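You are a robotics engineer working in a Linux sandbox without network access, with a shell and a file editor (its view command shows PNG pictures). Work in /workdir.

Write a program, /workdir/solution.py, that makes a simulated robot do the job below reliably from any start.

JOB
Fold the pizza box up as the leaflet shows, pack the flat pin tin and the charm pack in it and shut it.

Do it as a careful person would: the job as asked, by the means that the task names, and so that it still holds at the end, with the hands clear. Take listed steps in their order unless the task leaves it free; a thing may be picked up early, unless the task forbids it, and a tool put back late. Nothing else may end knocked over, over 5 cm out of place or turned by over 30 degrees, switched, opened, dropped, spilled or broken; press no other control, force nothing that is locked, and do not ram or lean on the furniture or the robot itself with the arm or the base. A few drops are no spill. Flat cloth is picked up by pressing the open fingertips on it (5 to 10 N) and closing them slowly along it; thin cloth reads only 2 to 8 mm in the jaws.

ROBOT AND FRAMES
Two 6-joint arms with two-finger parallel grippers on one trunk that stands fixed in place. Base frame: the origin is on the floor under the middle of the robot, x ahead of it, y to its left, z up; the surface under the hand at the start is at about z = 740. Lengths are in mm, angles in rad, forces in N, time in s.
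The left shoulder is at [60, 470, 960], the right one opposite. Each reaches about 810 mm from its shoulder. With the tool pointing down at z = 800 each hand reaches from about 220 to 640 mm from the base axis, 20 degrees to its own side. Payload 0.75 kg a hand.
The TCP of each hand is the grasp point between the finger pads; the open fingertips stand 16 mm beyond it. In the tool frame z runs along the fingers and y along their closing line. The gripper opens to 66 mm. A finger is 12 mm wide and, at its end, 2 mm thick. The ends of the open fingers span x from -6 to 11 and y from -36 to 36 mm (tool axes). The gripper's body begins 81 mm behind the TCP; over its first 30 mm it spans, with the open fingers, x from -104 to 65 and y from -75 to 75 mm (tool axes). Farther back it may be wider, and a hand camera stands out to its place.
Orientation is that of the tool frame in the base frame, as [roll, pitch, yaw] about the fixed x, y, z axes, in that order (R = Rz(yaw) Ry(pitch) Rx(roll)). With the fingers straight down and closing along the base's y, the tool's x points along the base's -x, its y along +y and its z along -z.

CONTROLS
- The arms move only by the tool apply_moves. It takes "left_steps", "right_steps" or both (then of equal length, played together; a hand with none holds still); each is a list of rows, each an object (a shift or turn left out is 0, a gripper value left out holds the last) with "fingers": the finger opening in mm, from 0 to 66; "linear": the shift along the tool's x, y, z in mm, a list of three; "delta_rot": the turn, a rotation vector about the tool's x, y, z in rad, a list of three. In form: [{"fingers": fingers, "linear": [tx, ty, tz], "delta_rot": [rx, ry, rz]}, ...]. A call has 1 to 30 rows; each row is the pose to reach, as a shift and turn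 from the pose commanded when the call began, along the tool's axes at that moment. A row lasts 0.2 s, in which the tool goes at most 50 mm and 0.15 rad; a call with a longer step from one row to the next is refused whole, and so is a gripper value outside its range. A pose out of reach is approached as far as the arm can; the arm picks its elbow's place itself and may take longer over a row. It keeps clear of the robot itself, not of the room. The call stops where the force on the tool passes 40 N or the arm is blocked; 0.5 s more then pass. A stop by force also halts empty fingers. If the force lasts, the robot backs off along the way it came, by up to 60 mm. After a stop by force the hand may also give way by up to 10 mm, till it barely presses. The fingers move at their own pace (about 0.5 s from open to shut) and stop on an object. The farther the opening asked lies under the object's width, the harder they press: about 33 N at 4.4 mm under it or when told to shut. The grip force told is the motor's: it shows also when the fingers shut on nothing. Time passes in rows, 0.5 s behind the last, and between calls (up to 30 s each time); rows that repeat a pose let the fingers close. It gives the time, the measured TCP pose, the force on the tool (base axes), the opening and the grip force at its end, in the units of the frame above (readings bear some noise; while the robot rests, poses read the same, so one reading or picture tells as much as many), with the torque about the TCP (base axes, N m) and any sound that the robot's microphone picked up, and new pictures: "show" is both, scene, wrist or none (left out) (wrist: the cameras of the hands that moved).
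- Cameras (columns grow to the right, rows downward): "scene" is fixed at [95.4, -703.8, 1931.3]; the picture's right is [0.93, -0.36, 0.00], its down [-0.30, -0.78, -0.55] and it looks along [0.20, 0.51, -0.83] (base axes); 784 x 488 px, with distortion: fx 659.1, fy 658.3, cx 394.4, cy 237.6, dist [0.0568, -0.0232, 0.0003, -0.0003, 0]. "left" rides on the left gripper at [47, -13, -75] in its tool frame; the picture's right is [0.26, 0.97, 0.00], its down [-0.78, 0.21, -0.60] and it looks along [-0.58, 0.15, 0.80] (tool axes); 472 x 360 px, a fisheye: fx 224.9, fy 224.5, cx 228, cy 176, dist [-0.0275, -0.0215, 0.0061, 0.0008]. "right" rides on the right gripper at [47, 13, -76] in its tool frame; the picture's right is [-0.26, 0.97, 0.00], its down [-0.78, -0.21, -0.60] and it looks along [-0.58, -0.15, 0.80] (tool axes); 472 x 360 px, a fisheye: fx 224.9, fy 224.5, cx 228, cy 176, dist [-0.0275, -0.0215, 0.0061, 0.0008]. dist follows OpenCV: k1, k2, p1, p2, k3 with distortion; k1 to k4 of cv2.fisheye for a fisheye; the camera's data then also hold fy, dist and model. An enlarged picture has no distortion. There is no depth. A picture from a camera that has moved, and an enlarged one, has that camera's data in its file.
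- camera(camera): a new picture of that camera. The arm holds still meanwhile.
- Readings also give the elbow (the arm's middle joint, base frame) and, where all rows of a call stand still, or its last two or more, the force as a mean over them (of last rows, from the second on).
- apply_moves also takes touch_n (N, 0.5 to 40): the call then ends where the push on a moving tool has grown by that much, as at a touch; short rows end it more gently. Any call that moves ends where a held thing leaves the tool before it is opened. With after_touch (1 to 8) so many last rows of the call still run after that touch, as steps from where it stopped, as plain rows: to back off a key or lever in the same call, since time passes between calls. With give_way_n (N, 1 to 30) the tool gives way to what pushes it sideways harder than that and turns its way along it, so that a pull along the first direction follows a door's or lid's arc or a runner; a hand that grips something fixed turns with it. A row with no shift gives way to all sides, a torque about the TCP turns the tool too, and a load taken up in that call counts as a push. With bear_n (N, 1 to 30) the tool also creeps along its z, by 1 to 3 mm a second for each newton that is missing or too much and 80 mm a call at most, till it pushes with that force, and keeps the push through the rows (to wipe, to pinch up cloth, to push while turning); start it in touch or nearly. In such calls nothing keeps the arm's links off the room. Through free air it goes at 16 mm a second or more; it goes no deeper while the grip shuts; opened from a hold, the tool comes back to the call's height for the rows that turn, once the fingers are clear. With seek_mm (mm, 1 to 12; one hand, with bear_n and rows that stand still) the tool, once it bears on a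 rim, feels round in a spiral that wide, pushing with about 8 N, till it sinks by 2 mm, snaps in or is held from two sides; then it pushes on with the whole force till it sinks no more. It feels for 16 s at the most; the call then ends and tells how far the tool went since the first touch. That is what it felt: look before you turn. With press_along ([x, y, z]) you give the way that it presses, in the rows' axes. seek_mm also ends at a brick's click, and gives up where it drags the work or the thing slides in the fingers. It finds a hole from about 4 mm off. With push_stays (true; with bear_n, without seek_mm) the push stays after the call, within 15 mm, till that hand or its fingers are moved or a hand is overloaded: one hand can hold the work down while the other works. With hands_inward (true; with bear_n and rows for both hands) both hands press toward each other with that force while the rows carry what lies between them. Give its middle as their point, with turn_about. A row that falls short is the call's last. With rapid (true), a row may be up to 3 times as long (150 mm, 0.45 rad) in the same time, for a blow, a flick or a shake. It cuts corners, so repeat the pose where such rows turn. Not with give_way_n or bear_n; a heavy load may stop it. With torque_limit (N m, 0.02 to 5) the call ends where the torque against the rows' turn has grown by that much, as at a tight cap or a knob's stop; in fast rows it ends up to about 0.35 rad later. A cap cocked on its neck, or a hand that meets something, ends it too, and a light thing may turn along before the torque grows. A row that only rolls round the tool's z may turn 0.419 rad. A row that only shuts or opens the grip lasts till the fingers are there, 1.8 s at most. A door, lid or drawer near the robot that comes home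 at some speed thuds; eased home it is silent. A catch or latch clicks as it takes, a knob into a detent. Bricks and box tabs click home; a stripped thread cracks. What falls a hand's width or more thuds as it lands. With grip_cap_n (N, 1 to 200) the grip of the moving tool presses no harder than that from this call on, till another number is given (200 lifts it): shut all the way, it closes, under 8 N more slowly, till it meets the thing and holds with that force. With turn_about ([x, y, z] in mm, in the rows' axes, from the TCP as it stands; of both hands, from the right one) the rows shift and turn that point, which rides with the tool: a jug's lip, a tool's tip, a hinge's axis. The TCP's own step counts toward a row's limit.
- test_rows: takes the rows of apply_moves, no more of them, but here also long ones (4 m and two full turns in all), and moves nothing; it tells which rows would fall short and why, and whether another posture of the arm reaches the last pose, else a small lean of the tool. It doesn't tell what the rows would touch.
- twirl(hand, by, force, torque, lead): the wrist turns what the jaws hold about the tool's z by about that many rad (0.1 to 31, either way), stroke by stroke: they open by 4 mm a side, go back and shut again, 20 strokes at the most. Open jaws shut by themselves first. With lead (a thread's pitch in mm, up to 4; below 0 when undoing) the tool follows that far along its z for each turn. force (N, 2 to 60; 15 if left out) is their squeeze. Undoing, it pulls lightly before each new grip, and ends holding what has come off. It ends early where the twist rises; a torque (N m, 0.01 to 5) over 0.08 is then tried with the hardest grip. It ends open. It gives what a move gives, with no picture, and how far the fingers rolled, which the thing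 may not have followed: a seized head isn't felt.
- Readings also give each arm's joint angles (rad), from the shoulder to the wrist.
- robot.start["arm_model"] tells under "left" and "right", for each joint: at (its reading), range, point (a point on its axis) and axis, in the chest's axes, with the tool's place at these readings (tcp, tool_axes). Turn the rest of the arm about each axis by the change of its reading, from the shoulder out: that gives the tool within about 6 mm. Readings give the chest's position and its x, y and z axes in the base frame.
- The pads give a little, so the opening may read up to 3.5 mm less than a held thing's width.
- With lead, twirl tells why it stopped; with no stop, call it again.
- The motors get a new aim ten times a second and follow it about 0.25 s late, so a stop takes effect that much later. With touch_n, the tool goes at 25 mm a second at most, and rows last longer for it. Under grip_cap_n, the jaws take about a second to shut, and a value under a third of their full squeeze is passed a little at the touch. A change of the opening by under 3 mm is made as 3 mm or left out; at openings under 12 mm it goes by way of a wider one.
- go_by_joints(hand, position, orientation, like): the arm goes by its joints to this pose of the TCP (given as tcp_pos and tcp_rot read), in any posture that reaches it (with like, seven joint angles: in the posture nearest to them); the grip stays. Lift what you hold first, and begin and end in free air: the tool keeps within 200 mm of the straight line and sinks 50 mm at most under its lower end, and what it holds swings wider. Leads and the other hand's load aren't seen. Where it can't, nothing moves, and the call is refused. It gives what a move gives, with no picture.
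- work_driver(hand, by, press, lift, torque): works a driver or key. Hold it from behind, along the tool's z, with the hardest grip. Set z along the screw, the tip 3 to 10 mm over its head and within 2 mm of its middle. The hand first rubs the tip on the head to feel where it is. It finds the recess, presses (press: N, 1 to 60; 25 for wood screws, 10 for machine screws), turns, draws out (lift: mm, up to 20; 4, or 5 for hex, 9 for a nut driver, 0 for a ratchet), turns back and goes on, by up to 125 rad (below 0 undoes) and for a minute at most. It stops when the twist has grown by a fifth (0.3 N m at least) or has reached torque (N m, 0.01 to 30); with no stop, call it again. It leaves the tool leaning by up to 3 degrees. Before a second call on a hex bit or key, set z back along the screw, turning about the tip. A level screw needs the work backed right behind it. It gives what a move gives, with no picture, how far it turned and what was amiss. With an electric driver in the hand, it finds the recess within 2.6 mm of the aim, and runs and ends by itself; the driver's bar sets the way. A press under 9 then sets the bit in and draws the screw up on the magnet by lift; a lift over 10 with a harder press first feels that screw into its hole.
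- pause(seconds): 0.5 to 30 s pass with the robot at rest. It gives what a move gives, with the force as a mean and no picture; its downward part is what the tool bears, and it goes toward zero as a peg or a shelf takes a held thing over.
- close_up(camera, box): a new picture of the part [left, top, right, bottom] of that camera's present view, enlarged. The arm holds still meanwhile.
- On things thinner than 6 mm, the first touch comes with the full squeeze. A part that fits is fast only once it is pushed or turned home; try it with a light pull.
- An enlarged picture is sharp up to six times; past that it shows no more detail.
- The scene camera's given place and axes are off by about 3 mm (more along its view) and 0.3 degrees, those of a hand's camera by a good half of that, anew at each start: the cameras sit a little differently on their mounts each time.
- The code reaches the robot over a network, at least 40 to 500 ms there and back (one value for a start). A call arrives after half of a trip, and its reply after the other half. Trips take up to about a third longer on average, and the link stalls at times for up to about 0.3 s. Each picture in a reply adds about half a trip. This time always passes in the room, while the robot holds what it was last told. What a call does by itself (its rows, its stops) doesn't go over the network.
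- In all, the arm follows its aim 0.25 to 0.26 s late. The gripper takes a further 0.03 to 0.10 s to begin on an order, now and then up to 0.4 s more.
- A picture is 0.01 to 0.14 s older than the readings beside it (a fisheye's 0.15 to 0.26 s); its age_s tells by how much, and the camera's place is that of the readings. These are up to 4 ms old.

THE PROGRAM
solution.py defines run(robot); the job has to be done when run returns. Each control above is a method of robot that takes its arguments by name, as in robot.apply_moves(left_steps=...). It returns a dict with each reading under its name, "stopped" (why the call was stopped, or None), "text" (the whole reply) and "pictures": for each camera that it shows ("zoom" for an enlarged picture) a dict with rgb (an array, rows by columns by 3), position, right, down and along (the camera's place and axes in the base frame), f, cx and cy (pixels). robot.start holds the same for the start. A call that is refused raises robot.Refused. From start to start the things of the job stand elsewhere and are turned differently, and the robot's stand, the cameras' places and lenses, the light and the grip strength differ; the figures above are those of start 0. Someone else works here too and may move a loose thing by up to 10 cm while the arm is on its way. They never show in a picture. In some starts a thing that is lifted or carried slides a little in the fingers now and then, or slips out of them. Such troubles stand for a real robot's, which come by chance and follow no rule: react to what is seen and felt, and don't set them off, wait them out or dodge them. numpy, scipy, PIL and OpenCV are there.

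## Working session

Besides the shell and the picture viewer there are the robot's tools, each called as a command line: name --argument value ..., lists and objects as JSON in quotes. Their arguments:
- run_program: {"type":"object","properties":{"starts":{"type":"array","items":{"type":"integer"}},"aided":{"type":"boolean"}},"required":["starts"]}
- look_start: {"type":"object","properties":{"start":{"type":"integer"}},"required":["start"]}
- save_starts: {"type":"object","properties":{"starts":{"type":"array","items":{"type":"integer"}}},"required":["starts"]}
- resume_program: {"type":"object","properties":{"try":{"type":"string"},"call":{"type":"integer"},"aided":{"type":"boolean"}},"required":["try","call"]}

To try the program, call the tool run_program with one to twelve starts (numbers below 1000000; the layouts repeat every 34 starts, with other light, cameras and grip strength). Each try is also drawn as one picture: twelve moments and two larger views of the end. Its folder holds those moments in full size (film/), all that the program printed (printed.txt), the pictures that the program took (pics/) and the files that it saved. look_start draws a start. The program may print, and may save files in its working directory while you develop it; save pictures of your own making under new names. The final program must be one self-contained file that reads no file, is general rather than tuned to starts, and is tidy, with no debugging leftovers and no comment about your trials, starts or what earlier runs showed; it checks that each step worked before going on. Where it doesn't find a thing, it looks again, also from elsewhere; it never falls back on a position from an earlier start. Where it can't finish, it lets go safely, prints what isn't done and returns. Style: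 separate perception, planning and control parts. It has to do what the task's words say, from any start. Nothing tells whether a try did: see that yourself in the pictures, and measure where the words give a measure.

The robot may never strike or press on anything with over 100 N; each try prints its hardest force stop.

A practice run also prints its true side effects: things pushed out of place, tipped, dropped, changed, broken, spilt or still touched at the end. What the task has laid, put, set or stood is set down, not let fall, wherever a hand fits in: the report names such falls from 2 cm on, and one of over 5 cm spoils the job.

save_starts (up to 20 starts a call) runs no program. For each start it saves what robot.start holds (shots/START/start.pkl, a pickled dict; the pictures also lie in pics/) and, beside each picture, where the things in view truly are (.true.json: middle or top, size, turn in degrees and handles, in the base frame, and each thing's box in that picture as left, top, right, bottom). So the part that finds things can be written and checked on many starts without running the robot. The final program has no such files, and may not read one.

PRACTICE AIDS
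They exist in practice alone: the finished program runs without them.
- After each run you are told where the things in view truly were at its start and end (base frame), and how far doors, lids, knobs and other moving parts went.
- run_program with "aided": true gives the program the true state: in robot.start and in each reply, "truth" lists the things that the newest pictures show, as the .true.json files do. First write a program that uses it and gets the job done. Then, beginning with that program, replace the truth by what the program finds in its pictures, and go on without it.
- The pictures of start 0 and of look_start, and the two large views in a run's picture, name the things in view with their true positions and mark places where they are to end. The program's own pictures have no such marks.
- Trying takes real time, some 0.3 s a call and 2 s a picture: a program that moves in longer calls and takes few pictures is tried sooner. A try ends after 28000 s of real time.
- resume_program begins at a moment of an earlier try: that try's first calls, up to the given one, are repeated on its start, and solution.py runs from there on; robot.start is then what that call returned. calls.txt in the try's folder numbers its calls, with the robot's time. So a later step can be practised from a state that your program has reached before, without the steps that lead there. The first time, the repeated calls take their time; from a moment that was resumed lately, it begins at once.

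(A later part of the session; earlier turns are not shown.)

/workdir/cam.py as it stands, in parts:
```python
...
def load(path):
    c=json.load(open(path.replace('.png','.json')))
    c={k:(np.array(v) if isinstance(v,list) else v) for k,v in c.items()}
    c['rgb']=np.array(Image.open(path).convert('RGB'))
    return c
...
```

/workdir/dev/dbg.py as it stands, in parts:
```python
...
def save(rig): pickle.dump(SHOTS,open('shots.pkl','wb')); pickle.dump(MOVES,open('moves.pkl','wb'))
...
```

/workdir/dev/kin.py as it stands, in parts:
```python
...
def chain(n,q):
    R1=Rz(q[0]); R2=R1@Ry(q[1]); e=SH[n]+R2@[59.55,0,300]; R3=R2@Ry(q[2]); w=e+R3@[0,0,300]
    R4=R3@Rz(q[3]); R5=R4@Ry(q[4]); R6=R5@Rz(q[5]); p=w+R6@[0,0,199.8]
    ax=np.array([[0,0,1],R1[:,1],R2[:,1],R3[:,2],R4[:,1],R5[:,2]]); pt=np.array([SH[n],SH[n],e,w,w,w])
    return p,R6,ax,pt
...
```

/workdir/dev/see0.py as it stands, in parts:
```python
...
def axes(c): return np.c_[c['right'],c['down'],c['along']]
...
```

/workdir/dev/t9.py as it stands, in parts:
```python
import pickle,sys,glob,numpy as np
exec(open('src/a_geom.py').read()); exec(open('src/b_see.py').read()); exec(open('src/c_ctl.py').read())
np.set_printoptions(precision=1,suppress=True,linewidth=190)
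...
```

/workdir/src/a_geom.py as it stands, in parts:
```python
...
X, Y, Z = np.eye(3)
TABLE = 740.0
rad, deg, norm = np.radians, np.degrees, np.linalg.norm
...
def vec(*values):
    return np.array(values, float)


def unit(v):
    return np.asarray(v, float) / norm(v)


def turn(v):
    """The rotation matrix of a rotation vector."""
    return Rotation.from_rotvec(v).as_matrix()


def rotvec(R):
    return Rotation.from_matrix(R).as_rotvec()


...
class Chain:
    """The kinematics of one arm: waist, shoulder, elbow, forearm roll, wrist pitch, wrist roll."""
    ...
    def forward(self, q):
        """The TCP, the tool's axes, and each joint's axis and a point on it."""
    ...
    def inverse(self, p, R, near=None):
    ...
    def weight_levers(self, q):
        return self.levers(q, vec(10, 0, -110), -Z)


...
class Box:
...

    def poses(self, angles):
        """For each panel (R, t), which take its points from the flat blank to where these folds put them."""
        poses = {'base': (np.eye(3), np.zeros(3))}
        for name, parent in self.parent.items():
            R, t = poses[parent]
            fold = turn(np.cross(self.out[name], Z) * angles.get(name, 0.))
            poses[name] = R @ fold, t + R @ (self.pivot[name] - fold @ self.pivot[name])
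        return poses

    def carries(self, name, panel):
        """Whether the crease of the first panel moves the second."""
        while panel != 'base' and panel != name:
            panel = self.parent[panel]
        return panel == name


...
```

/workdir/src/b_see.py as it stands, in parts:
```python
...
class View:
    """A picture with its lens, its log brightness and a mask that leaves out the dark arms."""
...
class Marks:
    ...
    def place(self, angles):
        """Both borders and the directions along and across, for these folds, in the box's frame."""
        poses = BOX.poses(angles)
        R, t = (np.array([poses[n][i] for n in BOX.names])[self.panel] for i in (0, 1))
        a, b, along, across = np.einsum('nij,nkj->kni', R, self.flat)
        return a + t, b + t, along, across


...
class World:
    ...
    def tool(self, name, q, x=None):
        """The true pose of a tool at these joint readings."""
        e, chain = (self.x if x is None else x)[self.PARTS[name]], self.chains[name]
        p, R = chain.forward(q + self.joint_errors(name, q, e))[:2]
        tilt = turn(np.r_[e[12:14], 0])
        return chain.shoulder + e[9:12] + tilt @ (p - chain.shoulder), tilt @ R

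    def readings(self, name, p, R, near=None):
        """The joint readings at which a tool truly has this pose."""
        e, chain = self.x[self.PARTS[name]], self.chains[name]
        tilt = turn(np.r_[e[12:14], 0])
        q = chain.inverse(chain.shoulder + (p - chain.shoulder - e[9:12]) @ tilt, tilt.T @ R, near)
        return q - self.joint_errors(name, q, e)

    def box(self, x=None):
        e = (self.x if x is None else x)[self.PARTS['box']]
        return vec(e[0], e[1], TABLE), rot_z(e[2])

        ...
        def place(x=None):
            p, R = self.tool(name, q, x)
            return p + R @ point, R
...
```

```bash
cd /workdir && for r in 044 045 046 047; do echo "## $r"; cut -c1-220 runs/${r}*/log.txt | head -24; done; cut -c1-200 runs/058*/log.txt | head -12;  cut -c1-200 runs/060*/log.txt | grep -v ' T ' | head -20;  cut -c1-160 runs/019*/log.txt | tail -32 | grep -v fit
```

```text
## 044
#181 l squeeze aim [-8.9 87.6 23.6] err [0.2 1.3 1.7] rot [ 0.3 -0.1  0. ] F [-10.9  16.    3.8] o 8.5
  #182 T box=[418.0, -95.0, 741.0] 179.0 0 inner wall=115.9 wall top=63.8 -side=88.0 -back ear=90.7 front wall=90.3 -front ear=90.0 +front ear=89.8 +side=88.1 +back ear=98.0
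#183 l down10 aim [-8.9 87.6 23.6] err [0.3 1.3 0.8] rot [ 0.3 -0.1  0.1] F [  7.6 -11.5  11.8] o 8.7
#185 l down18 aim [-8.9 87.6 21.6] err [0.4 1.4 0.6] rot [0.1 0.1 0.1] F [-5.1  8.2 14.9] o 8.7
#187 l down24 aim [-8.9 87.6 17.6] err [-0.7  1.6 -8.2] rot [0.3 0.4 0.1] F [ 2.6 -2.7 16.1] o 9.0
#189 l down28 aim [-8.9 87.6 13.6] err [-1.9  1.7 -9.5] rot [0.4 0.5 0.2] F [  8.2 -12.2  21.3] o 8.8
  #190 T box=[418.0, -94.0, 741.0] 179.0 0
  #193 T inner wall=112.3 wall top=61.8
  #195 T box=[417.0, -94.0, 741.0] 179.0 0 inner wall=68.3 wall top=34.4 -side=86.4 -back ear=88.8 front wall=51.8 -front ear=87.9 +side=86.3
== state front at call 197
## 045
  #181 T box=[418.0, -95.0, 741.0] 179.0 0 inner wall=109.8 wall top=64.1 -side=87.9 -back ear=90.5 front wall=89.7 -front ear=89.8 +front ear=89.8 +side=87.9 +back ear=97.9
  !#182 stopped in row 10 (left hand): the held thing left the tool; the comma | stopped in row 10 (left hand): the held thing left the tool; the commanded pose is now the measured one None
  !#183  | of reach, approached as far as the arm can: row 4 (row 4: the arm would meet the other arm; short by 4.0 mm and 0.0 rad) None
#183 r look aim [-27.9   8.5  71.6] err [0. 0. 0.] rot [0. 0. 0.] F [-8.7 -9.6  2.6] o 65.7
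  #184 T box=[419.0, -96.0, 742.0] 179.0 0 inner wall=119.5 wall top=58.8 -back ear=88.4 +back ear=89.8
  #185 T box=[418.0, -95.0, 742.0] 179.0 0 inner wall=116.8
#186 l squeeze aim [-8.9 87.6 21.6] err [0.  0.  2.2] rot [ 0.2 -0.3  0.2] F [-1.5  1.4  1.1] o 8.4
  #187 T box=[418.0, -96.0, 742.0] 179.0 0 inner wall=119.8
## 046
#181 l squeeze aim [-8.9 87.6 23.6] err [0.3 1.1 1.9] rot [0.4 0.1 0. ] F [-14.7  21.8   5.2] o 8.4
15.2
  #182 T box=[418.0, -95.0, 741.0] 179.0 0 inner wall=115.3 wall top=64.4 -side=88.1 -back ear=90.7 front wall=90.4 -front ear=89.9 +front ear=89.8 +side=88.1 +back ear=98.1
#183 l down18 aim [-8.9 87.6 23.6] err [0.3 1.2 2. ] rot [0.3 0.1 0. ] F [-0.2  0.3 16.4] o 8.4
#185 l down24 aim [-8.9 87.6 22.6] err [0.5 1.2 0.7] rot [ 0.1 -0.  -0.1] F [ 4.7 -6.8 23.8] o 8.5
#187 l down28 aim [-8.9 87.6 20.6] err [ 0.8  1.  -1.4] rot [-0. -0.  0.] F [ 0.8  0.3 25.2] o 8.8
#189 l down32 aim [-8.9 87.6 18.6] err [ 0.3  1.6 -6.2] rot [-0.1 -0.  -0. ] F [ 5.4 -7.  25.9] o 8.7
#191 l down35 aim [-8.9 87.6 16.6] err [-0.3  1.5 -9. ] rot [0.  0.1 0.4] F [ 1.6 -0.7 27.9] o 8.8
  #192 T inner wall=112.9 wall top=67.0
  #195 T inner wall=109.4 wall top=62.6
  #197 T box=[418.0, -94.0, 741.0] 179.0 0 inner wall=68.3 wall top=36.5 -side=86.4 -back ear=88.8 front wall=52.0 -front ear=87.9 +side=86.3
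== state front at call 199
## 047
#181 l squeeze aim [-8.9 87.6 23.6] err [0.2 1.3 1.6] rot [ 0.2 -0.   0. ] F [-13.9  20.3   6.6] o 8.7
9.0
#182 r rel aim [  0.2 -75.  103.4] err [-0.4  1.2  0.1] rot [ 0.1 -0.1 -0.2] F [-2.4 -1.2 -7.1] o 43.6
35 True right hand would fall short: row 12 (row 12: the arm would meet the other arm; short by 6.0 mm and 0.0 rad; another posture of the arm reaches the last pose)
45 True every row is in reach
#185 r come aim [-76.  90.  62.] err [ 0.5 -0.3 -0.3] rot [ 0.1 -0.2 -0.2] F [ -5.4 -11.4   4.2] o 0.0
  #186 T box=[418.0, -95.0, 742.0] 179.0 0 inner wall=115.6 wall top=64.1 -side=88.1 -back ear=88.5 front wall=90.3 -front ear=89.8 +front ear=89.8 +side=88.1 +back ear=90.0
== state come at call 186
#187 r touch aim [-76.  90.  54.] err [1.2 0.6 1.9] rot [ 0.2 -0.2 -0.2] F [ -5.6 -14.9   6.1] o 0.0
#188 r F10 aim [-76.  90.  53.] err [1.7 1.3 2.7] rot [ 0.7 -0.1 -0.5] F [-1.8 -2.2 10.1] o 0.0
None
#190 r F17 aim [-76.  90.  53.] err [1.9 1.7 2.4] rot [ 0.6 -0.1 -0.3] F [-3.2 -5.6 17.7] o 0.0
None
#192 r F24 aim [-76.  90.  53.] err [2.1 2.  2. ] rot [ 0.8  0.1 -0.3] F [-1.7 -3.3 24.4] o 0.0
None
  #193 T box=[418.0, -95.0, 742.0] 178.0 1 inner wall=111.8 wall top=68.1
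#194 r F30 aim [-76.  90.  53.] err [2.3 2.3 1.2] rot [ 1.   0.2 -0.4] F [ -5.6 -15.5  31.3] o 0.0
None
  #195 T box=[418.0, -95.0, 743.0] 178.0 1 inner wall=100.5 wall top=79.9
  !#196  | heard: click, click None
  #197 T box=[418.0, -95.0, 742.0] 178.0 0
== state front at call 203
#303 l stop aim [ -0. 100.  38.] err [ 0.4  0.8 -0.2] rot [-0.1  0.   0.3] F [-7.4  8.   5.3] o 0.9
#304 r root aim [  -0.  -165.9   43.2] err [-0.6  0.1 -1. ] rot [ 0.2  0.3 -0.3] F [-8.2 -2.4  6.6] o 0.0
#305 r wall aim [  -0.  -100.2   41.6] err [0.8 2.  1.7] rot [ 0.8  0.1 -0.2] F [-10.2  -9.2   6.6] o 42.6
#305 l wall aim [ -0.1 100.   38. ] err [-0.6 -2.6  0.1] rot [-0.1  0.3  0.5] F [-8.6  8.7  5.9] o 0.6
  #306 T box=[418.0, -57.0, 741.0] 179.0 0 inner wall=88.1 wall top=91.1 -side=89.5 -back ear=90.0 front wall=90.5 back wall=90.5 -front ear=90.0 +front ear=90.0 -lid wing=91.8 lid=41.1 +side=89.4 +ba
== state upright at call 308
#309 r wings aim [ -0. -98.  42.] err [-0.4  1.8 -1. ] rot [ 0.4  0.3 -0.3] F [-4.1 -8.8 -0.9] o 63.9
  #310 T box=[419.0, -57.0, 742.0] 179.0 0 lid=66.0
== state entered at call 312
#313 l free aim [ -0. 150. 140.] err [-0.7  0.7  1.2] rot [-0.2 -0.1 -0.1] F [-2.5  0.3 -7.3] o 0.9
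#313 r free aim [ -0.  -98.7  42. ] err [-0.8  1.7 -1. ] rot [0.2 0.2 0.2] F [-12.4  -5.8   4.3] o 63.8
  #314 T box=[419.0, -57.0, 741.0] 179.0 0
touch box y -55.4 wall 90.5 e 19.6 flap 55.3 | L [99.5 97.4] v 27.8 off 0.1 F [-9.6  9.9  3.6] | R low [-97.9  41.3] r 59.2 off 0.1 F [-11.3  -7.5   4.1]
== state touch at call 319
bend 62 box y -54.4 wall 90.5 e 18.5 flap 60.8 | L [97.  93.5] v 25.0 off 0.4 F [ 2.7 -1.8  5.6] | R low [-97.6  40.9] r 59.2 off 0.3 F [-11.3  -8.2   2. ]
bend 70 box y -54.4 wall 90.5 e 18.4 flap 70.7 | L [94.5 90. ] v 25.3 off 0.7 F [ 2.8 -0.6  5.8] | R low [-97.4  40.9] r 59.5 off 0.4 F [-10.5  -7.2   3.1]
bend 80 box y -54.2 wall 90.4 e 18.4 flap 81.7 | L [90.1 87.1] v 25.1 off 0.3 F [ 1.7 -0.4  5.3] | R low [-97.3  40.9] r 59.6 off 0.4 F [-10.4  -9.8   3. ]
bend 90 box y -54.2 wall 90.1 e 18.5 flap 92.6 | L [85.7 85.4] v 25.1 off 0.5 F [ 1.2 -0.3  4.8] | R low [-97.5  41. ] r 59.8 off 0.1 F [-11.3 -10.8   3.1]
bend 102 box y -52.8 wall 89.6 e 18.8 flap 107.5 | L [77.9 84.6] v 25.3 off -0.2 F [1.5 1.3 4.4] | R low [-97.7  41.4] r 60.3 off 0.4 F [-2.4 -5.4  3.1]
== state bent at call 334
left only 16.69999999999999 box y -52.5 wall 89.4 e 16.3 flap 111.5 | L [77.4 76.2] v 26.0 off -0.1 F [-9.8 13.6  5.2] | R low [-97.8  41.4] r 60.3 off 2.9 F [-2.3 -5.5  3.7]
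left only 13.699999999999989 box y -52.2 wall 89.2 e 13.0 flap 110.7 | L [78.7 66.3] v 25.9 off -0.2 F [3.7 0.8 4.9] | R low [-98.   41.4] r 59.9 off 6.4 F [-2.4 -5.5  4. ]
both 12 box y -52.6 wall 88.2 e 10.9 flap 108.0 | L [79.6 59.2] v 26.3 off 0.0 F [-10.6  13.3   3.3] | R low [-98.8  40.9] r 61.3 off 0.2 F [ -9.7 -11.2   2.4]
both 9.5 box y -52.5 wall 88.3 e 8.8 flap 111.2 | L [78.3 53.4] v 25.8 off -0.2 F [4.5 1.3 3.5] | R low [-99.5  41.2] r 61.0 off 0.1 F [-11.5 -12.8   2.4]
let box y -51.8 wall 87.0 e 7.6 flap 91.0 | L [94.9 58.9] v 17.6 off 9.4 F [  9.6 -10.9  -6. ] | R low [-100.8   41.4] r 61.0 off 0.1 F [-9.4 -9.   3.9]
== state tucked at call 349
#350 l home aim [-0. 70. 52.] err [ 0.1  1.4 -4.6] rot [0.1 0.2 0.2] F [ 4.  -4.5  4. ] o 0.0
== state shut at call 353
[418.0, -52.0, 741.0] 180.0 0 inner wall=88.5 wall top=90.7 -side=89.5 -back ear=89.4 front wall=89.4 back wall=87.6 -front ear=89.6 +front ear=90.0 -lid wing=91.6 lid=94.4 +side=89.5 +back ear=90.0 +
#22 r slide aim [-141.  -10.    1.] err [ 0.1 -1.   0. ] rot [-0.3  0.2  0.4] F [ -9.8 -11.1   7.6] o 66.0
#23 r push aim [-141.  -10.    1.] err [ 1.5 -0.6 -0.1] rot [-0.2 -0.   0.3] F [-21.3  -9.2   8.6] o 66.1
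#23 l push aim [ 30. -10.   5.] err [ 1.8  0.1 -0. ] rot [-0.2 -0.2 -0.3] F [ 7.9  0.  22. ] o 0.0
  #24 T [440.0, -40.0, 741.0] 180.0 0 
#25 r lift 4 aim [-140.9  -10.     4.3] err [ 1.7 -0.4 -1.2] rot [-0.2 -0.1  0. ] F [-18.4  -3.6  -9.3] o 66.1
  #26 T [441.0, -40.0, 741.0] -180.0 0 right side=2.5
#27 r lift 10 aim [-140.4  -10.     9.4] err [ 2.  -0.6 -1.7] rot [-0.3 -0.3  0.1] F [-17.7  -1.1  -8.7] o 66.1
  #28 T [441.0, -40.0, 741.0] -180.0 0 right side=8.2
#29 r lift 17 aim [-139.   -10.    15.3] err [ 1.4 -0.1 -3.2] rot [-0.2 -0.3  0.4] F [-16.    0.2 -10.4] o 66.1
  #30 T [441.0, -40.0, 741.0] -180.0 0 right side=13.1
#31 r lift 25 aim [-136.7  -10.    21.8] err [ 0.1 -0.2 -5.9] rot [-0.3 -0.2  0.3] F [-15.4   2.1  -9.8] o 66.1
  #32 T [442.0, -40.0, 741.0] -180.0 0 right side=18.6
#33 r lift 33 aim [-133.4  -10.    27.9] err [ 21.7 -11.1  -2.2] rot [-0.8 -1.4 -0.5] F [-1.5 -3.2 -6.4] o 66.0
  #34 T [441.0, -40.0, 741.0] -180.0 0 right side=3.9
#35 r lift 42 aim [-128.8  -10.    34.1] err [ 18.7 -12.4  -7.2] rot [-1.2 -1.4 -0.4] F [-3.2 -3.5 -6.3] o 66.0
  #36 T [441.0, -40.0, 741.0] -180.0 0 right side=3.9
== state lifted at call 36
#37 r lower aim [-138.3  -10.    17.8] err [ 6.1 -3.2 -1.1] rot [-0.4 -0.7  0.2] F [-0.7 -2.1  3.1] o 66.0
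#37 l lower aim [ 30. -10.   5.] err [2.4 0.6 0. ] rot [-0.2  0.  -0.1] F [ 6.5 -5.2 17. ] o 0.0
  #38 T [441.0, -40.0, 741.0] -180.0 0 right side=3.9
#39 r away aim [-153.5  -10.     2.5] err [ 0.2 -0.7 -0.7] rot [0.1 0.1 0.2] F [1.4 2.9 3.6] o 66.0
  #40 T [441.0, -40.0, 741.0] -180.0 0 right side=3.9
== state away at call 40
```

```bash
cd /workdir && python3 - <<'E'
import json,glob,numpy as np
from PIL import Image
for s in range(34):
    T={}
    for f in glob.glob(f'shots/{s}/pics/*.true.json'):
        for t in json.load(open(f))['things']: T[t['name']]=t
    b=T.get('pizza box',{}).get('centre')
    print(s,b and b[:2],[(T[n]['centre'][:2],T[n]['yaw']) if n in T else None for n in ('flat pin tin','charm pack','notions board')])
W=Image.new('RGB',(1568,976))
for i,s in enumerate((30,18,4,8)): W.paste(Image.open(glob.glob(f'shots/{s}/pics/*scene.png')[0]),(784*(i%2),488*(i//2)))
W.save('m0.png')
E
```

```text
0 [440.0, -40.0] [([358.0, 365.0], 158.0), ([329.0, 275.0], 167.0), ([343.0, 320.0], 162.0)]
1 [440.0, -90.0] [([515.0, 228.0], 45.0), ([444.0, 290.0], 54.0), ([480.0, 259.0], 49.0)]
2 [390.0, -90.0] [([387.0, 286.0], 161.0), ([363.0, 196.0], 170.0), ([375.0, 241.0], 165.0)]
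3 [390.0, -140.0] [([345.0, 209.0], -109.0), ([436.0, 185.0], -100.0), ([390.0, 197.0], -105.0)]
4 [490.0, -40.0] [([386.0, 271.0], -85.0), ([479.0, 286.0], -76.0), ([432.0, 279.0], -81.0)]
5 [440.0, -140.0] [([447.0, 266.0], 148.0), ([403.0, 183.0], 157.0), ([425.0, 224.0], 152.0)]
6 [390.0, -90.0] [([320.0, 224.0], -109.0), ([410.0, 200.0], -100.0), ([365.0, 212.0], -105.0)]
7 [440.0, -140.0] [([423.0, 274.0], -168.0), ([448.0, 183.0], -159.0), None]
8 [390.0, -140.0] [([430.0, 236.0], 176.0), ([430.0, 142.0], -175.0), ([430.0, 189.0], -180.0)]
9 [440.0, -90.0] [([435.0, 209.0], 30.0), ([383.0, 287.0], 39.0), ([409.0, 248.0], 34.0)]
10 [390.0, -90.0] [([307.0, 198.0], -19.0), ([332.0, 289.0], -10.0), ([320.0, 243.0], -15.0)]
11 [390.0, -90.0] [([467.0, 228.0], 9.0), ([446.0, 319.0], 18.0), ([457.0, 274.0], 13.0)]
12 [390.0, -40.0] [([295.0, 274.0], -19.0), ([319.0, 365.0], -10.0), ([307.0, 320.0], -15.0)]
13 [390.0, -90.0] [([478.0, 235.0], 79.0), ([385.0, 247.0], 88.0), ([432.0, 241.0], 83.0)]
14 [440.0, -140.0] [([510.0, 189.0], -29.0), ([550.0, 274.0], -20.0), ([530.0, 231.0], -25.0)]
15 [390.0, -90.0] [([503.0, 258.0], 107.0), ([415.0, 224.0], 116.0), None]
16 [440.0, -90.0] [([412.0, 294.0], 153.0), ([375.0, 208.0], 162.0), ([394.0, 251.0], 157.0)]
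17 [390.0, -90.0] [([416.0, 234.0], 15.0), ([386.0, 323.0], 24.0), ([401.0, 278.0], 19.0)]
18 [390.0, -140.0] [([393.0, 244.0], 137.0), ([334.0, 171.0], 146.0), ([364.0, 207.0], 141.0)]
19 [440.0, -140.0] [([403.0, 229.0], -120.0), ([487.0, 188.0], -111.0), ([445.0, 209.0], -116.0)]
20 [440.0, -140.0] [([329.0, 186.0], -75.0), ([417.0, 217.0], -66.0), ([373.0, 201.0], -71.0)]
21 [390.0, -140.0] [([457.0, 183.0], -13.0), ([472.0, 276.0], -4.0), ([464.0, 229.0], -9.0)]
22 [440.0, -40.0] [([493.0, 300.0], -125.0), ([574.0, 252.0], -116.0), ([533.0, 276.0], -121.0)]
23 [440.0, -40.0] [([344.0, 293.0], -42.0), ([401.0, 367.0], -33.0), ([372.0, 330.0], -38.0)]
24 [390.0, -40.0] [([404.0, 375.0], -177.0), ([415.0, 282.0], -168.0), ([409.0, 328.0], -173.0)]
25 [440.0, -140.0] [([333.0, 183.0], -88.0), ([426.0, 192.0], -79.0), ([380.0, 188.0], -84.0)]
26 [440.0, -40.0] [([446.0, 371.0], 160.0), ([420.0, 281.0], 169.0), ([433.0, 326.0], 164.0)]
27 [390.0, -90.0] [([434.0, 212.0], -87.0), ([527.0, 223.0], -78.0), ([480.0, 217.0], -83.0)]
28 [490.0, -40.0] [([548.0, 324.0], 93.0), ([455.0, 312.0], 102.0), None]
29 [390.0, -90.0] [([515.0, 238.0], 97.0), ([423.0, 221.0], 106.0), ([469.0, 230.0], 101.0)]
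30 [390.0, 10.0] [([351.0, 332.0], -80.0), ([442.0, 355.0], -71.0), ([397.0, 344.0], -76.0)]
31 [440.0, -40.0] [([352.0, 299.0], -63.0), ([432.0, 348.0], -54.0), ([392.0, 324.0], -59.0)]
32 [390.0, -90.0] [([443.0, 258.0], 75.0), ([351.0, 275.0], 84.0), ([397.0, 267.0], 79.0)]
33 [390.0, -90.0] [([438.0, 211.0], -90.0), ([532.0, 217.0], -81.0), ([485.0, 214.0], -86.0)]
```

View /workdir/m0.png

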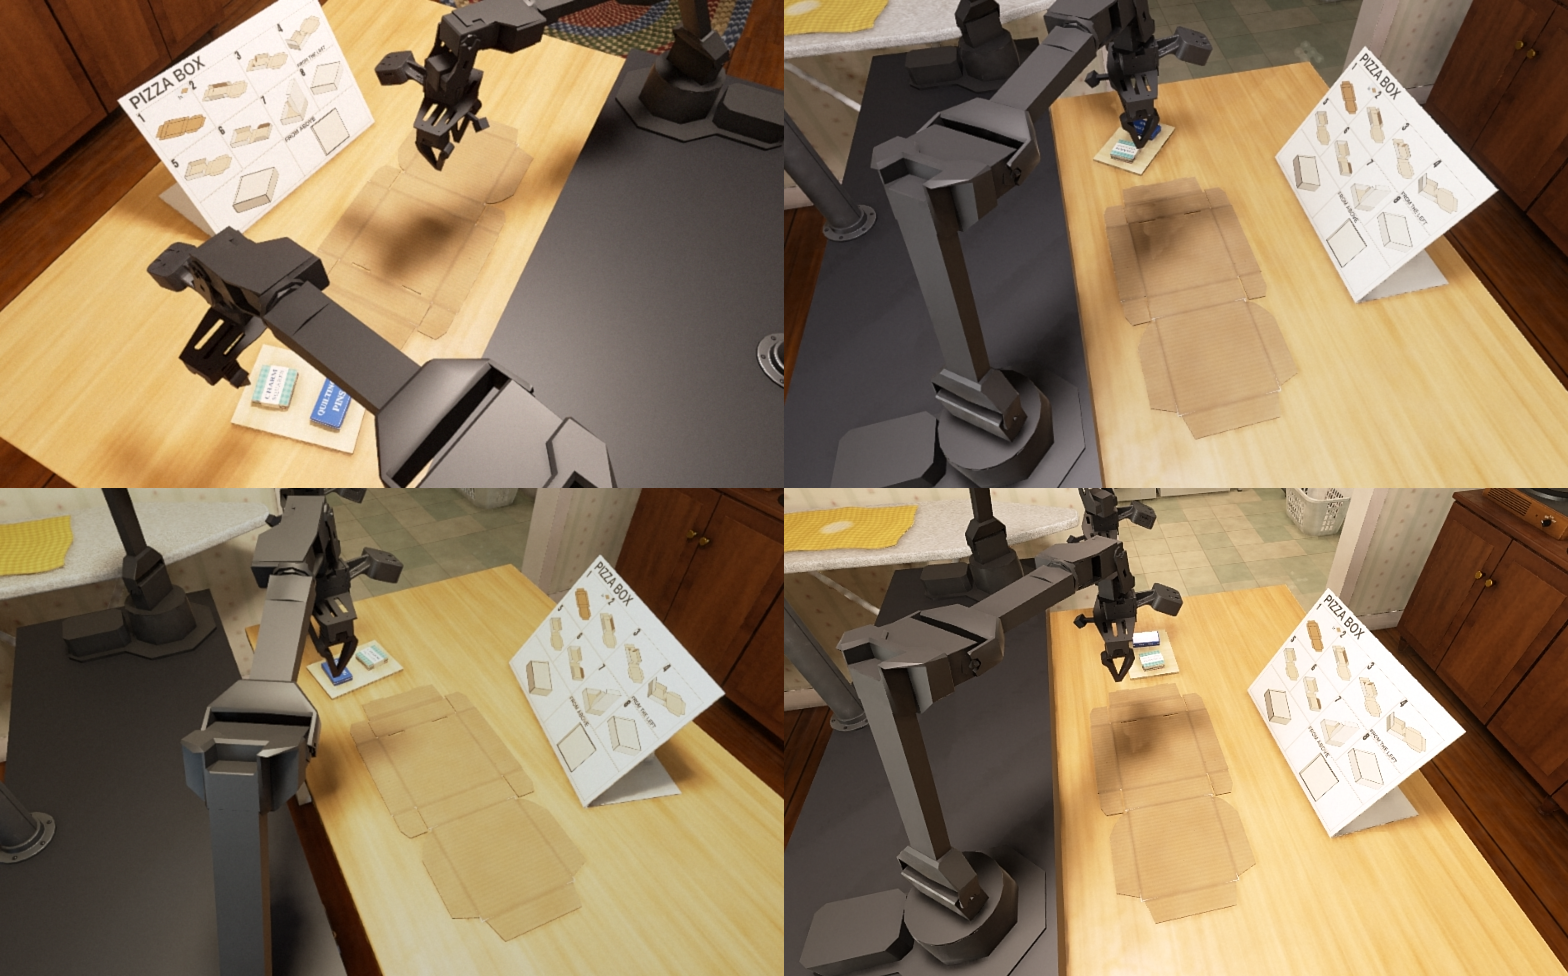

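```bash
cd /workdir && mkdir -p old && cp -r src old/src6 && cp dev/dbg.py old/dbg6.py && python3 - <<'E'
import re
s=open('src/a_geom.py').read()
s=s.replace('''    def poses(self, angles):
        """For each panel (R, t), which take its points from the flat blank to where these folds put them."""''','''    def poses(self, folds):
        """For each panel (R, t), which take its points from the flat blank to where these folds (degrees) put them."""''')
s=s.replace("angles.get(name, 0.))","rad(folds.get(name, 0.)))")
s=s.replace('''    def carries(self''','''    def place(self, panel, point, folds):
        """Where a point of the flat blank comes to lie, and how its panel is turned."""
        R, t = self.poses(folds)[panel]
        return R @ point + t, R

    def carries(self''')
open('src/a_geom.py','w').write(s)
E
cat > src/c_ctl.py <<'E'


# ======================================================================== control

class Stopped(Exception):
    """A manoeuvre did not go as planned; it may be tried again."""


class Step:
    """A place in the box's frame for the working point of a hand to go to. What is left out stays as it is.

    R: the tool's axes; push: the force to exert; point: the working point in the tool frame; pace: mm for each row.
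    """

    def __init__(self, at=None, R=None, push=None, fingers=None, point=None, pace=40., wait=0):
        self.at, self.R, self.push, self.fingers, self.point = at, R, push, fingers, point
        self.pace, self.wait = pace, wait

    def moved(self, shift, pace=40.):
        return Step(self.at + shift, self.R, None, self.fingers, self.point, pace)


class Arm:
    """Leads a point of one hand along true places, and aims past them by what sag, friction and a push take away."""
    SAG = vec(0, -2.3, -.1, 0, .3, 0), vec(0, 57.8, 21.9, 108, 55, -148)
    FRICTION = vec(2.7, 5, 6.1, 2.7, 5, 3.8), vec(.2, .585, .5, .23, .1, .06)
    STIFFNESS = vec(250, 260, 500, 55, 100, 30)
    LEAST, MOST = Chain.LOW + vec(.1, .1, .7, .1, .1, .1), Chain.HIGH - .08

    def __init__(self, name, world, reply):
        self.name, self.world, self.chain = name, world, world.chains[name]
        self.toward = Y if name == 'left' else -Y
        self.point, self.push, self.fingers = vec(5, 0, FINGER_END), np.zeros(3), 66.
        self.way, self.trim = np.zeros(6), np.zeros((2, 6))
        self.read(reply)
        self.command, self.goal = self.reading, self.q

    def read(self, reply):
        name = self.name
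        if name + '_tcp_pos' in reply:
            self.reading = vec(*reply[name + '_tcp_pos']), Rotation.from_euler('xyz', reply[name + '_tcp_rot']).as_matrix()
            self.q = self.chain.inverse(*self.reading, np.delete(reply[name + '_joint angles'], 2) * self.chain.mirror)
            self.opening = reply[name + '_opening']

    def pose(self, q=None):
        """The true place of the working point and the tool's true axes."""
        p, R = self.world.into_box(*self.world.tool(self.name, self.q if q is None else q))
        return p + R @ self.point, R

    def aim(self):
        return self.pose(self.goal)

    def miss(self):
        return self.pose()[0] - self.aim()[0]

    def joints(self, p, R, near):
        o, B = self.world.box()
        return self.world.readings(self.name, o + B @ p, B @ R, near)

    def levers(self, push):
        return self.chain.levers(self.goal, self.point, self.world.box()[1] @ push)

    def reaches(self, steps):
        """Whether the arm gets through these steps with room to spare in all joints."""
        (at, R), point, q = self.aim(), self.point, self.goal
        for step in steps:
            at, R, point = (old if new is None else new for old, new in ((at, step.at), (R, step.R), (point, step.point)))
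            q = self.joints(at - R @ point, R, q)
            if (q < self.LEAST).any() or (q > self.MOST).any():
                return False
        return True

    def band(self):
        """The middle and the half width of the band in which each joint comes to rest off its command."""
        bend = self.SAG[1] * self.chain.weight_levers(self.goal) - 1000 * self.levers(self.push) / self.STIFFNESS
        return (self.SAG[0] + bend) / 1000, (self.FRICTION[0] + self.FRICTION[1] * np.abs(bend)) / 1000

    def shares(self):
        return np.array([1 + self.way, 1 - self.way]) / 2

    def rows(self, steps):
        """The commanded poses and openings for these steps, one for each row."""
        rows, last = [], self.command
        for step in steps:
            self.point = self.point if step.point is None else step.point
            (p0, R0), f0 = self.aim(), self.push
            p1, R1, f1 = (old if new is None else np.asarray(new, float)
                          for old, new in ((p0, step.at), (R0, step.R), (f0, step.push)))
            self.fingers = self.fingers if step.fingers is None else step.fingers
            swing = rotvec(R0.T @ R1)
            count = int(max(norm(p1 - p0) / step.pace, norm(swing) / min(.13, step.pace / 150), norm(f1 - f0) / 4)) + 1
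            for share in np.arange(1, count + 1) / count:
                R = R0 @ turn(swing * share)
                q = self.joints(p0 + (p1 - p0) * share - R @ self.point, R, self.goal)
                self.way = np.clip(self.way + (q - self.goal) / .002, -1, 1)
                self.goal, self.push = q, f0 + (f1 - f0) * share
                middle, half = self.band()
                p, R = self.chain.forward(q - middle + self.way * half - (self.shares() * self.trim).sum(0))[:2]
                rest = rotvec(last[1].T @ R)
                parts = int(max(norm(p - last[0]) / 48, norm(rest) / .145)) + 1
                rows += [(last[0] + (p - last[0]) * k / parts, last[1] @ turn(rest * k / parts), self.fingers)
                         for k in range(1, parts + 1)]
                last = p, R
            rows += [(*last, self.fingers)] * step.wait
        return rows

    def learn(self):
        """Notes, after a free move, by how much each joint missed on its present way."""
        self.trim = np.clip(self.trim + .4 * self.shares() * (self.q - self.goal), -.006, .006)


class Rig:
    """The robot: plays steps with one hand or both and takes pictures."""
    MOST_ROWS = 30

    def __init__(self, robot, world):
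        self.robot, self.world, self.clicks = robot, world, 0
        self.arms = [Arm(name, world, robot.start) for name in ('left', 'right')]

    def call(self, control, **arguments):
        try:
            reply = getattr(self.robot, control)(**arguments)
        except self.robot.Refused as refusal:
            raise Stopped(f'a call was refused: {refusal}')
        self.clicks += reply['text'].partition('heard:')[2].count('click')
        for arm in self.arms:
            arm.read(reply)
        return reply

    def play(self, plans, **options):
        """Plays each arm's steps, all at once."""
        rows = {arm: arm.rows(steps) for arm, steps in plans.items()}
        length = max(map(len, rows.values()))
        for first in range(0, length, self.MOST_ROWS):
            parts = {arm: (r + r[-1:] * length)[first:min(first + self.MOST_ROWS, length)] for arm, r in rows.items()}
            steps = {arm.name + '_steps': [dict(linear=((p - arm.command[0]) @ arm.command[1]).tolist(), fingers=float(f),
                                                delta_rot=rotvec(arm.command[1].T @ R).tolist()) for p, R, f in part]
                     for arm, part in parts.items()}
            reply = self.call('apply_moves', **steps, **options)
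            if reply['stopped'] or 'out of reach' in reply['text']:
                raise Stopped(reply['stopped'] or 'a pose was out of reach')
            for arm, part in parts.items():
                arm.command = part[-1][:2]

    def move(self, arm, *steps, **options):
        self.play({arm: steps}, **options)

    def go(self, arm, step, over=100.):
        """Takes a hand to a step's place in free air: up, across at that height or higher, and down."""
        arm.point = vec(5, 0, FINGER_END)
        at, steps = arm.aim()[0], []
        if arm.push.any():
            steps += [Step(push=np.zeros(3)), Step(at + 15 * Z, pace=8)]
        if at[2] < over:
            steps.append(Step(at + max(over - at[2], 15) * Z, pace=25))
        if step.at[2] < over:
            steps.append(step.moved((over - step.at[2]) * Z))
        self.move(arm, *steps, step.moved(0, 25 if step.at[2] < over else 40))
        arm.learn()

    def insist(self, arm, most):
        """Pushes harder, up to that force, till the hand has got to its aim."""
        along = unit(arm.push)
        give = 1000 * (arm.levers(along) ** 2 / arm.STIFFNESS).sum()
        while -arm.miss() @ along > .8 and norm(arm.push) < most - .01:
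            force = norm(arm.push) + max(2, -arm.miss() @ along / give)
            self.move(arm, Step(push=along * min(force, most), wait=1))

    def sync(self, arm, lift=15.):
        """Makes the commanded pose known, at the start or after a stop, by going to one just above the present pose."""
        p, R = arm.reading[0] + lift * Z, arm.reading[1]
        self.call('go_by_joints', hand=arm.name, position=p.tolist(), like=np.insert(arm.q * arm.chain.mirror, 2, 0).tolist(),
                  orientation=Rotation.from_matrix(R).as_euler('xyz').tolist())
        arm.command, arm.goal, arm.push = (p, R), arm.q, np.zeros(3)
        middle, half = arm.band()
        arm.way = np.clip((arm.chain.inverse(p, R, arm.q) - arm.q + middle) / half, -1, 1)

    def picture(self, name):
        return View(self.call('camera', camera=name)['pictures'][name])
E
sed -i 's/^TABLE = 740.0/TABLE = 740.0\nFINGER_END = 15.6/' src/a_geom.py
grep -n "angles" src/b_see.py
```

```text
93:    def place(self, angles):
95:        poses = BOX.poses(angles)
110:    def __init__(self, view, pose, covariance, angles):
111:        self.view, self.pose, self.angles = view, pose, angles
123:        view, (a, b, along, across) = self.view, MARKS.place(self.angles)
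205:        self.angles = {}
305:        fit = Fit(view, self.camera_in_box(name, q), covariance * 1.5, self.angles).run(spans)
```

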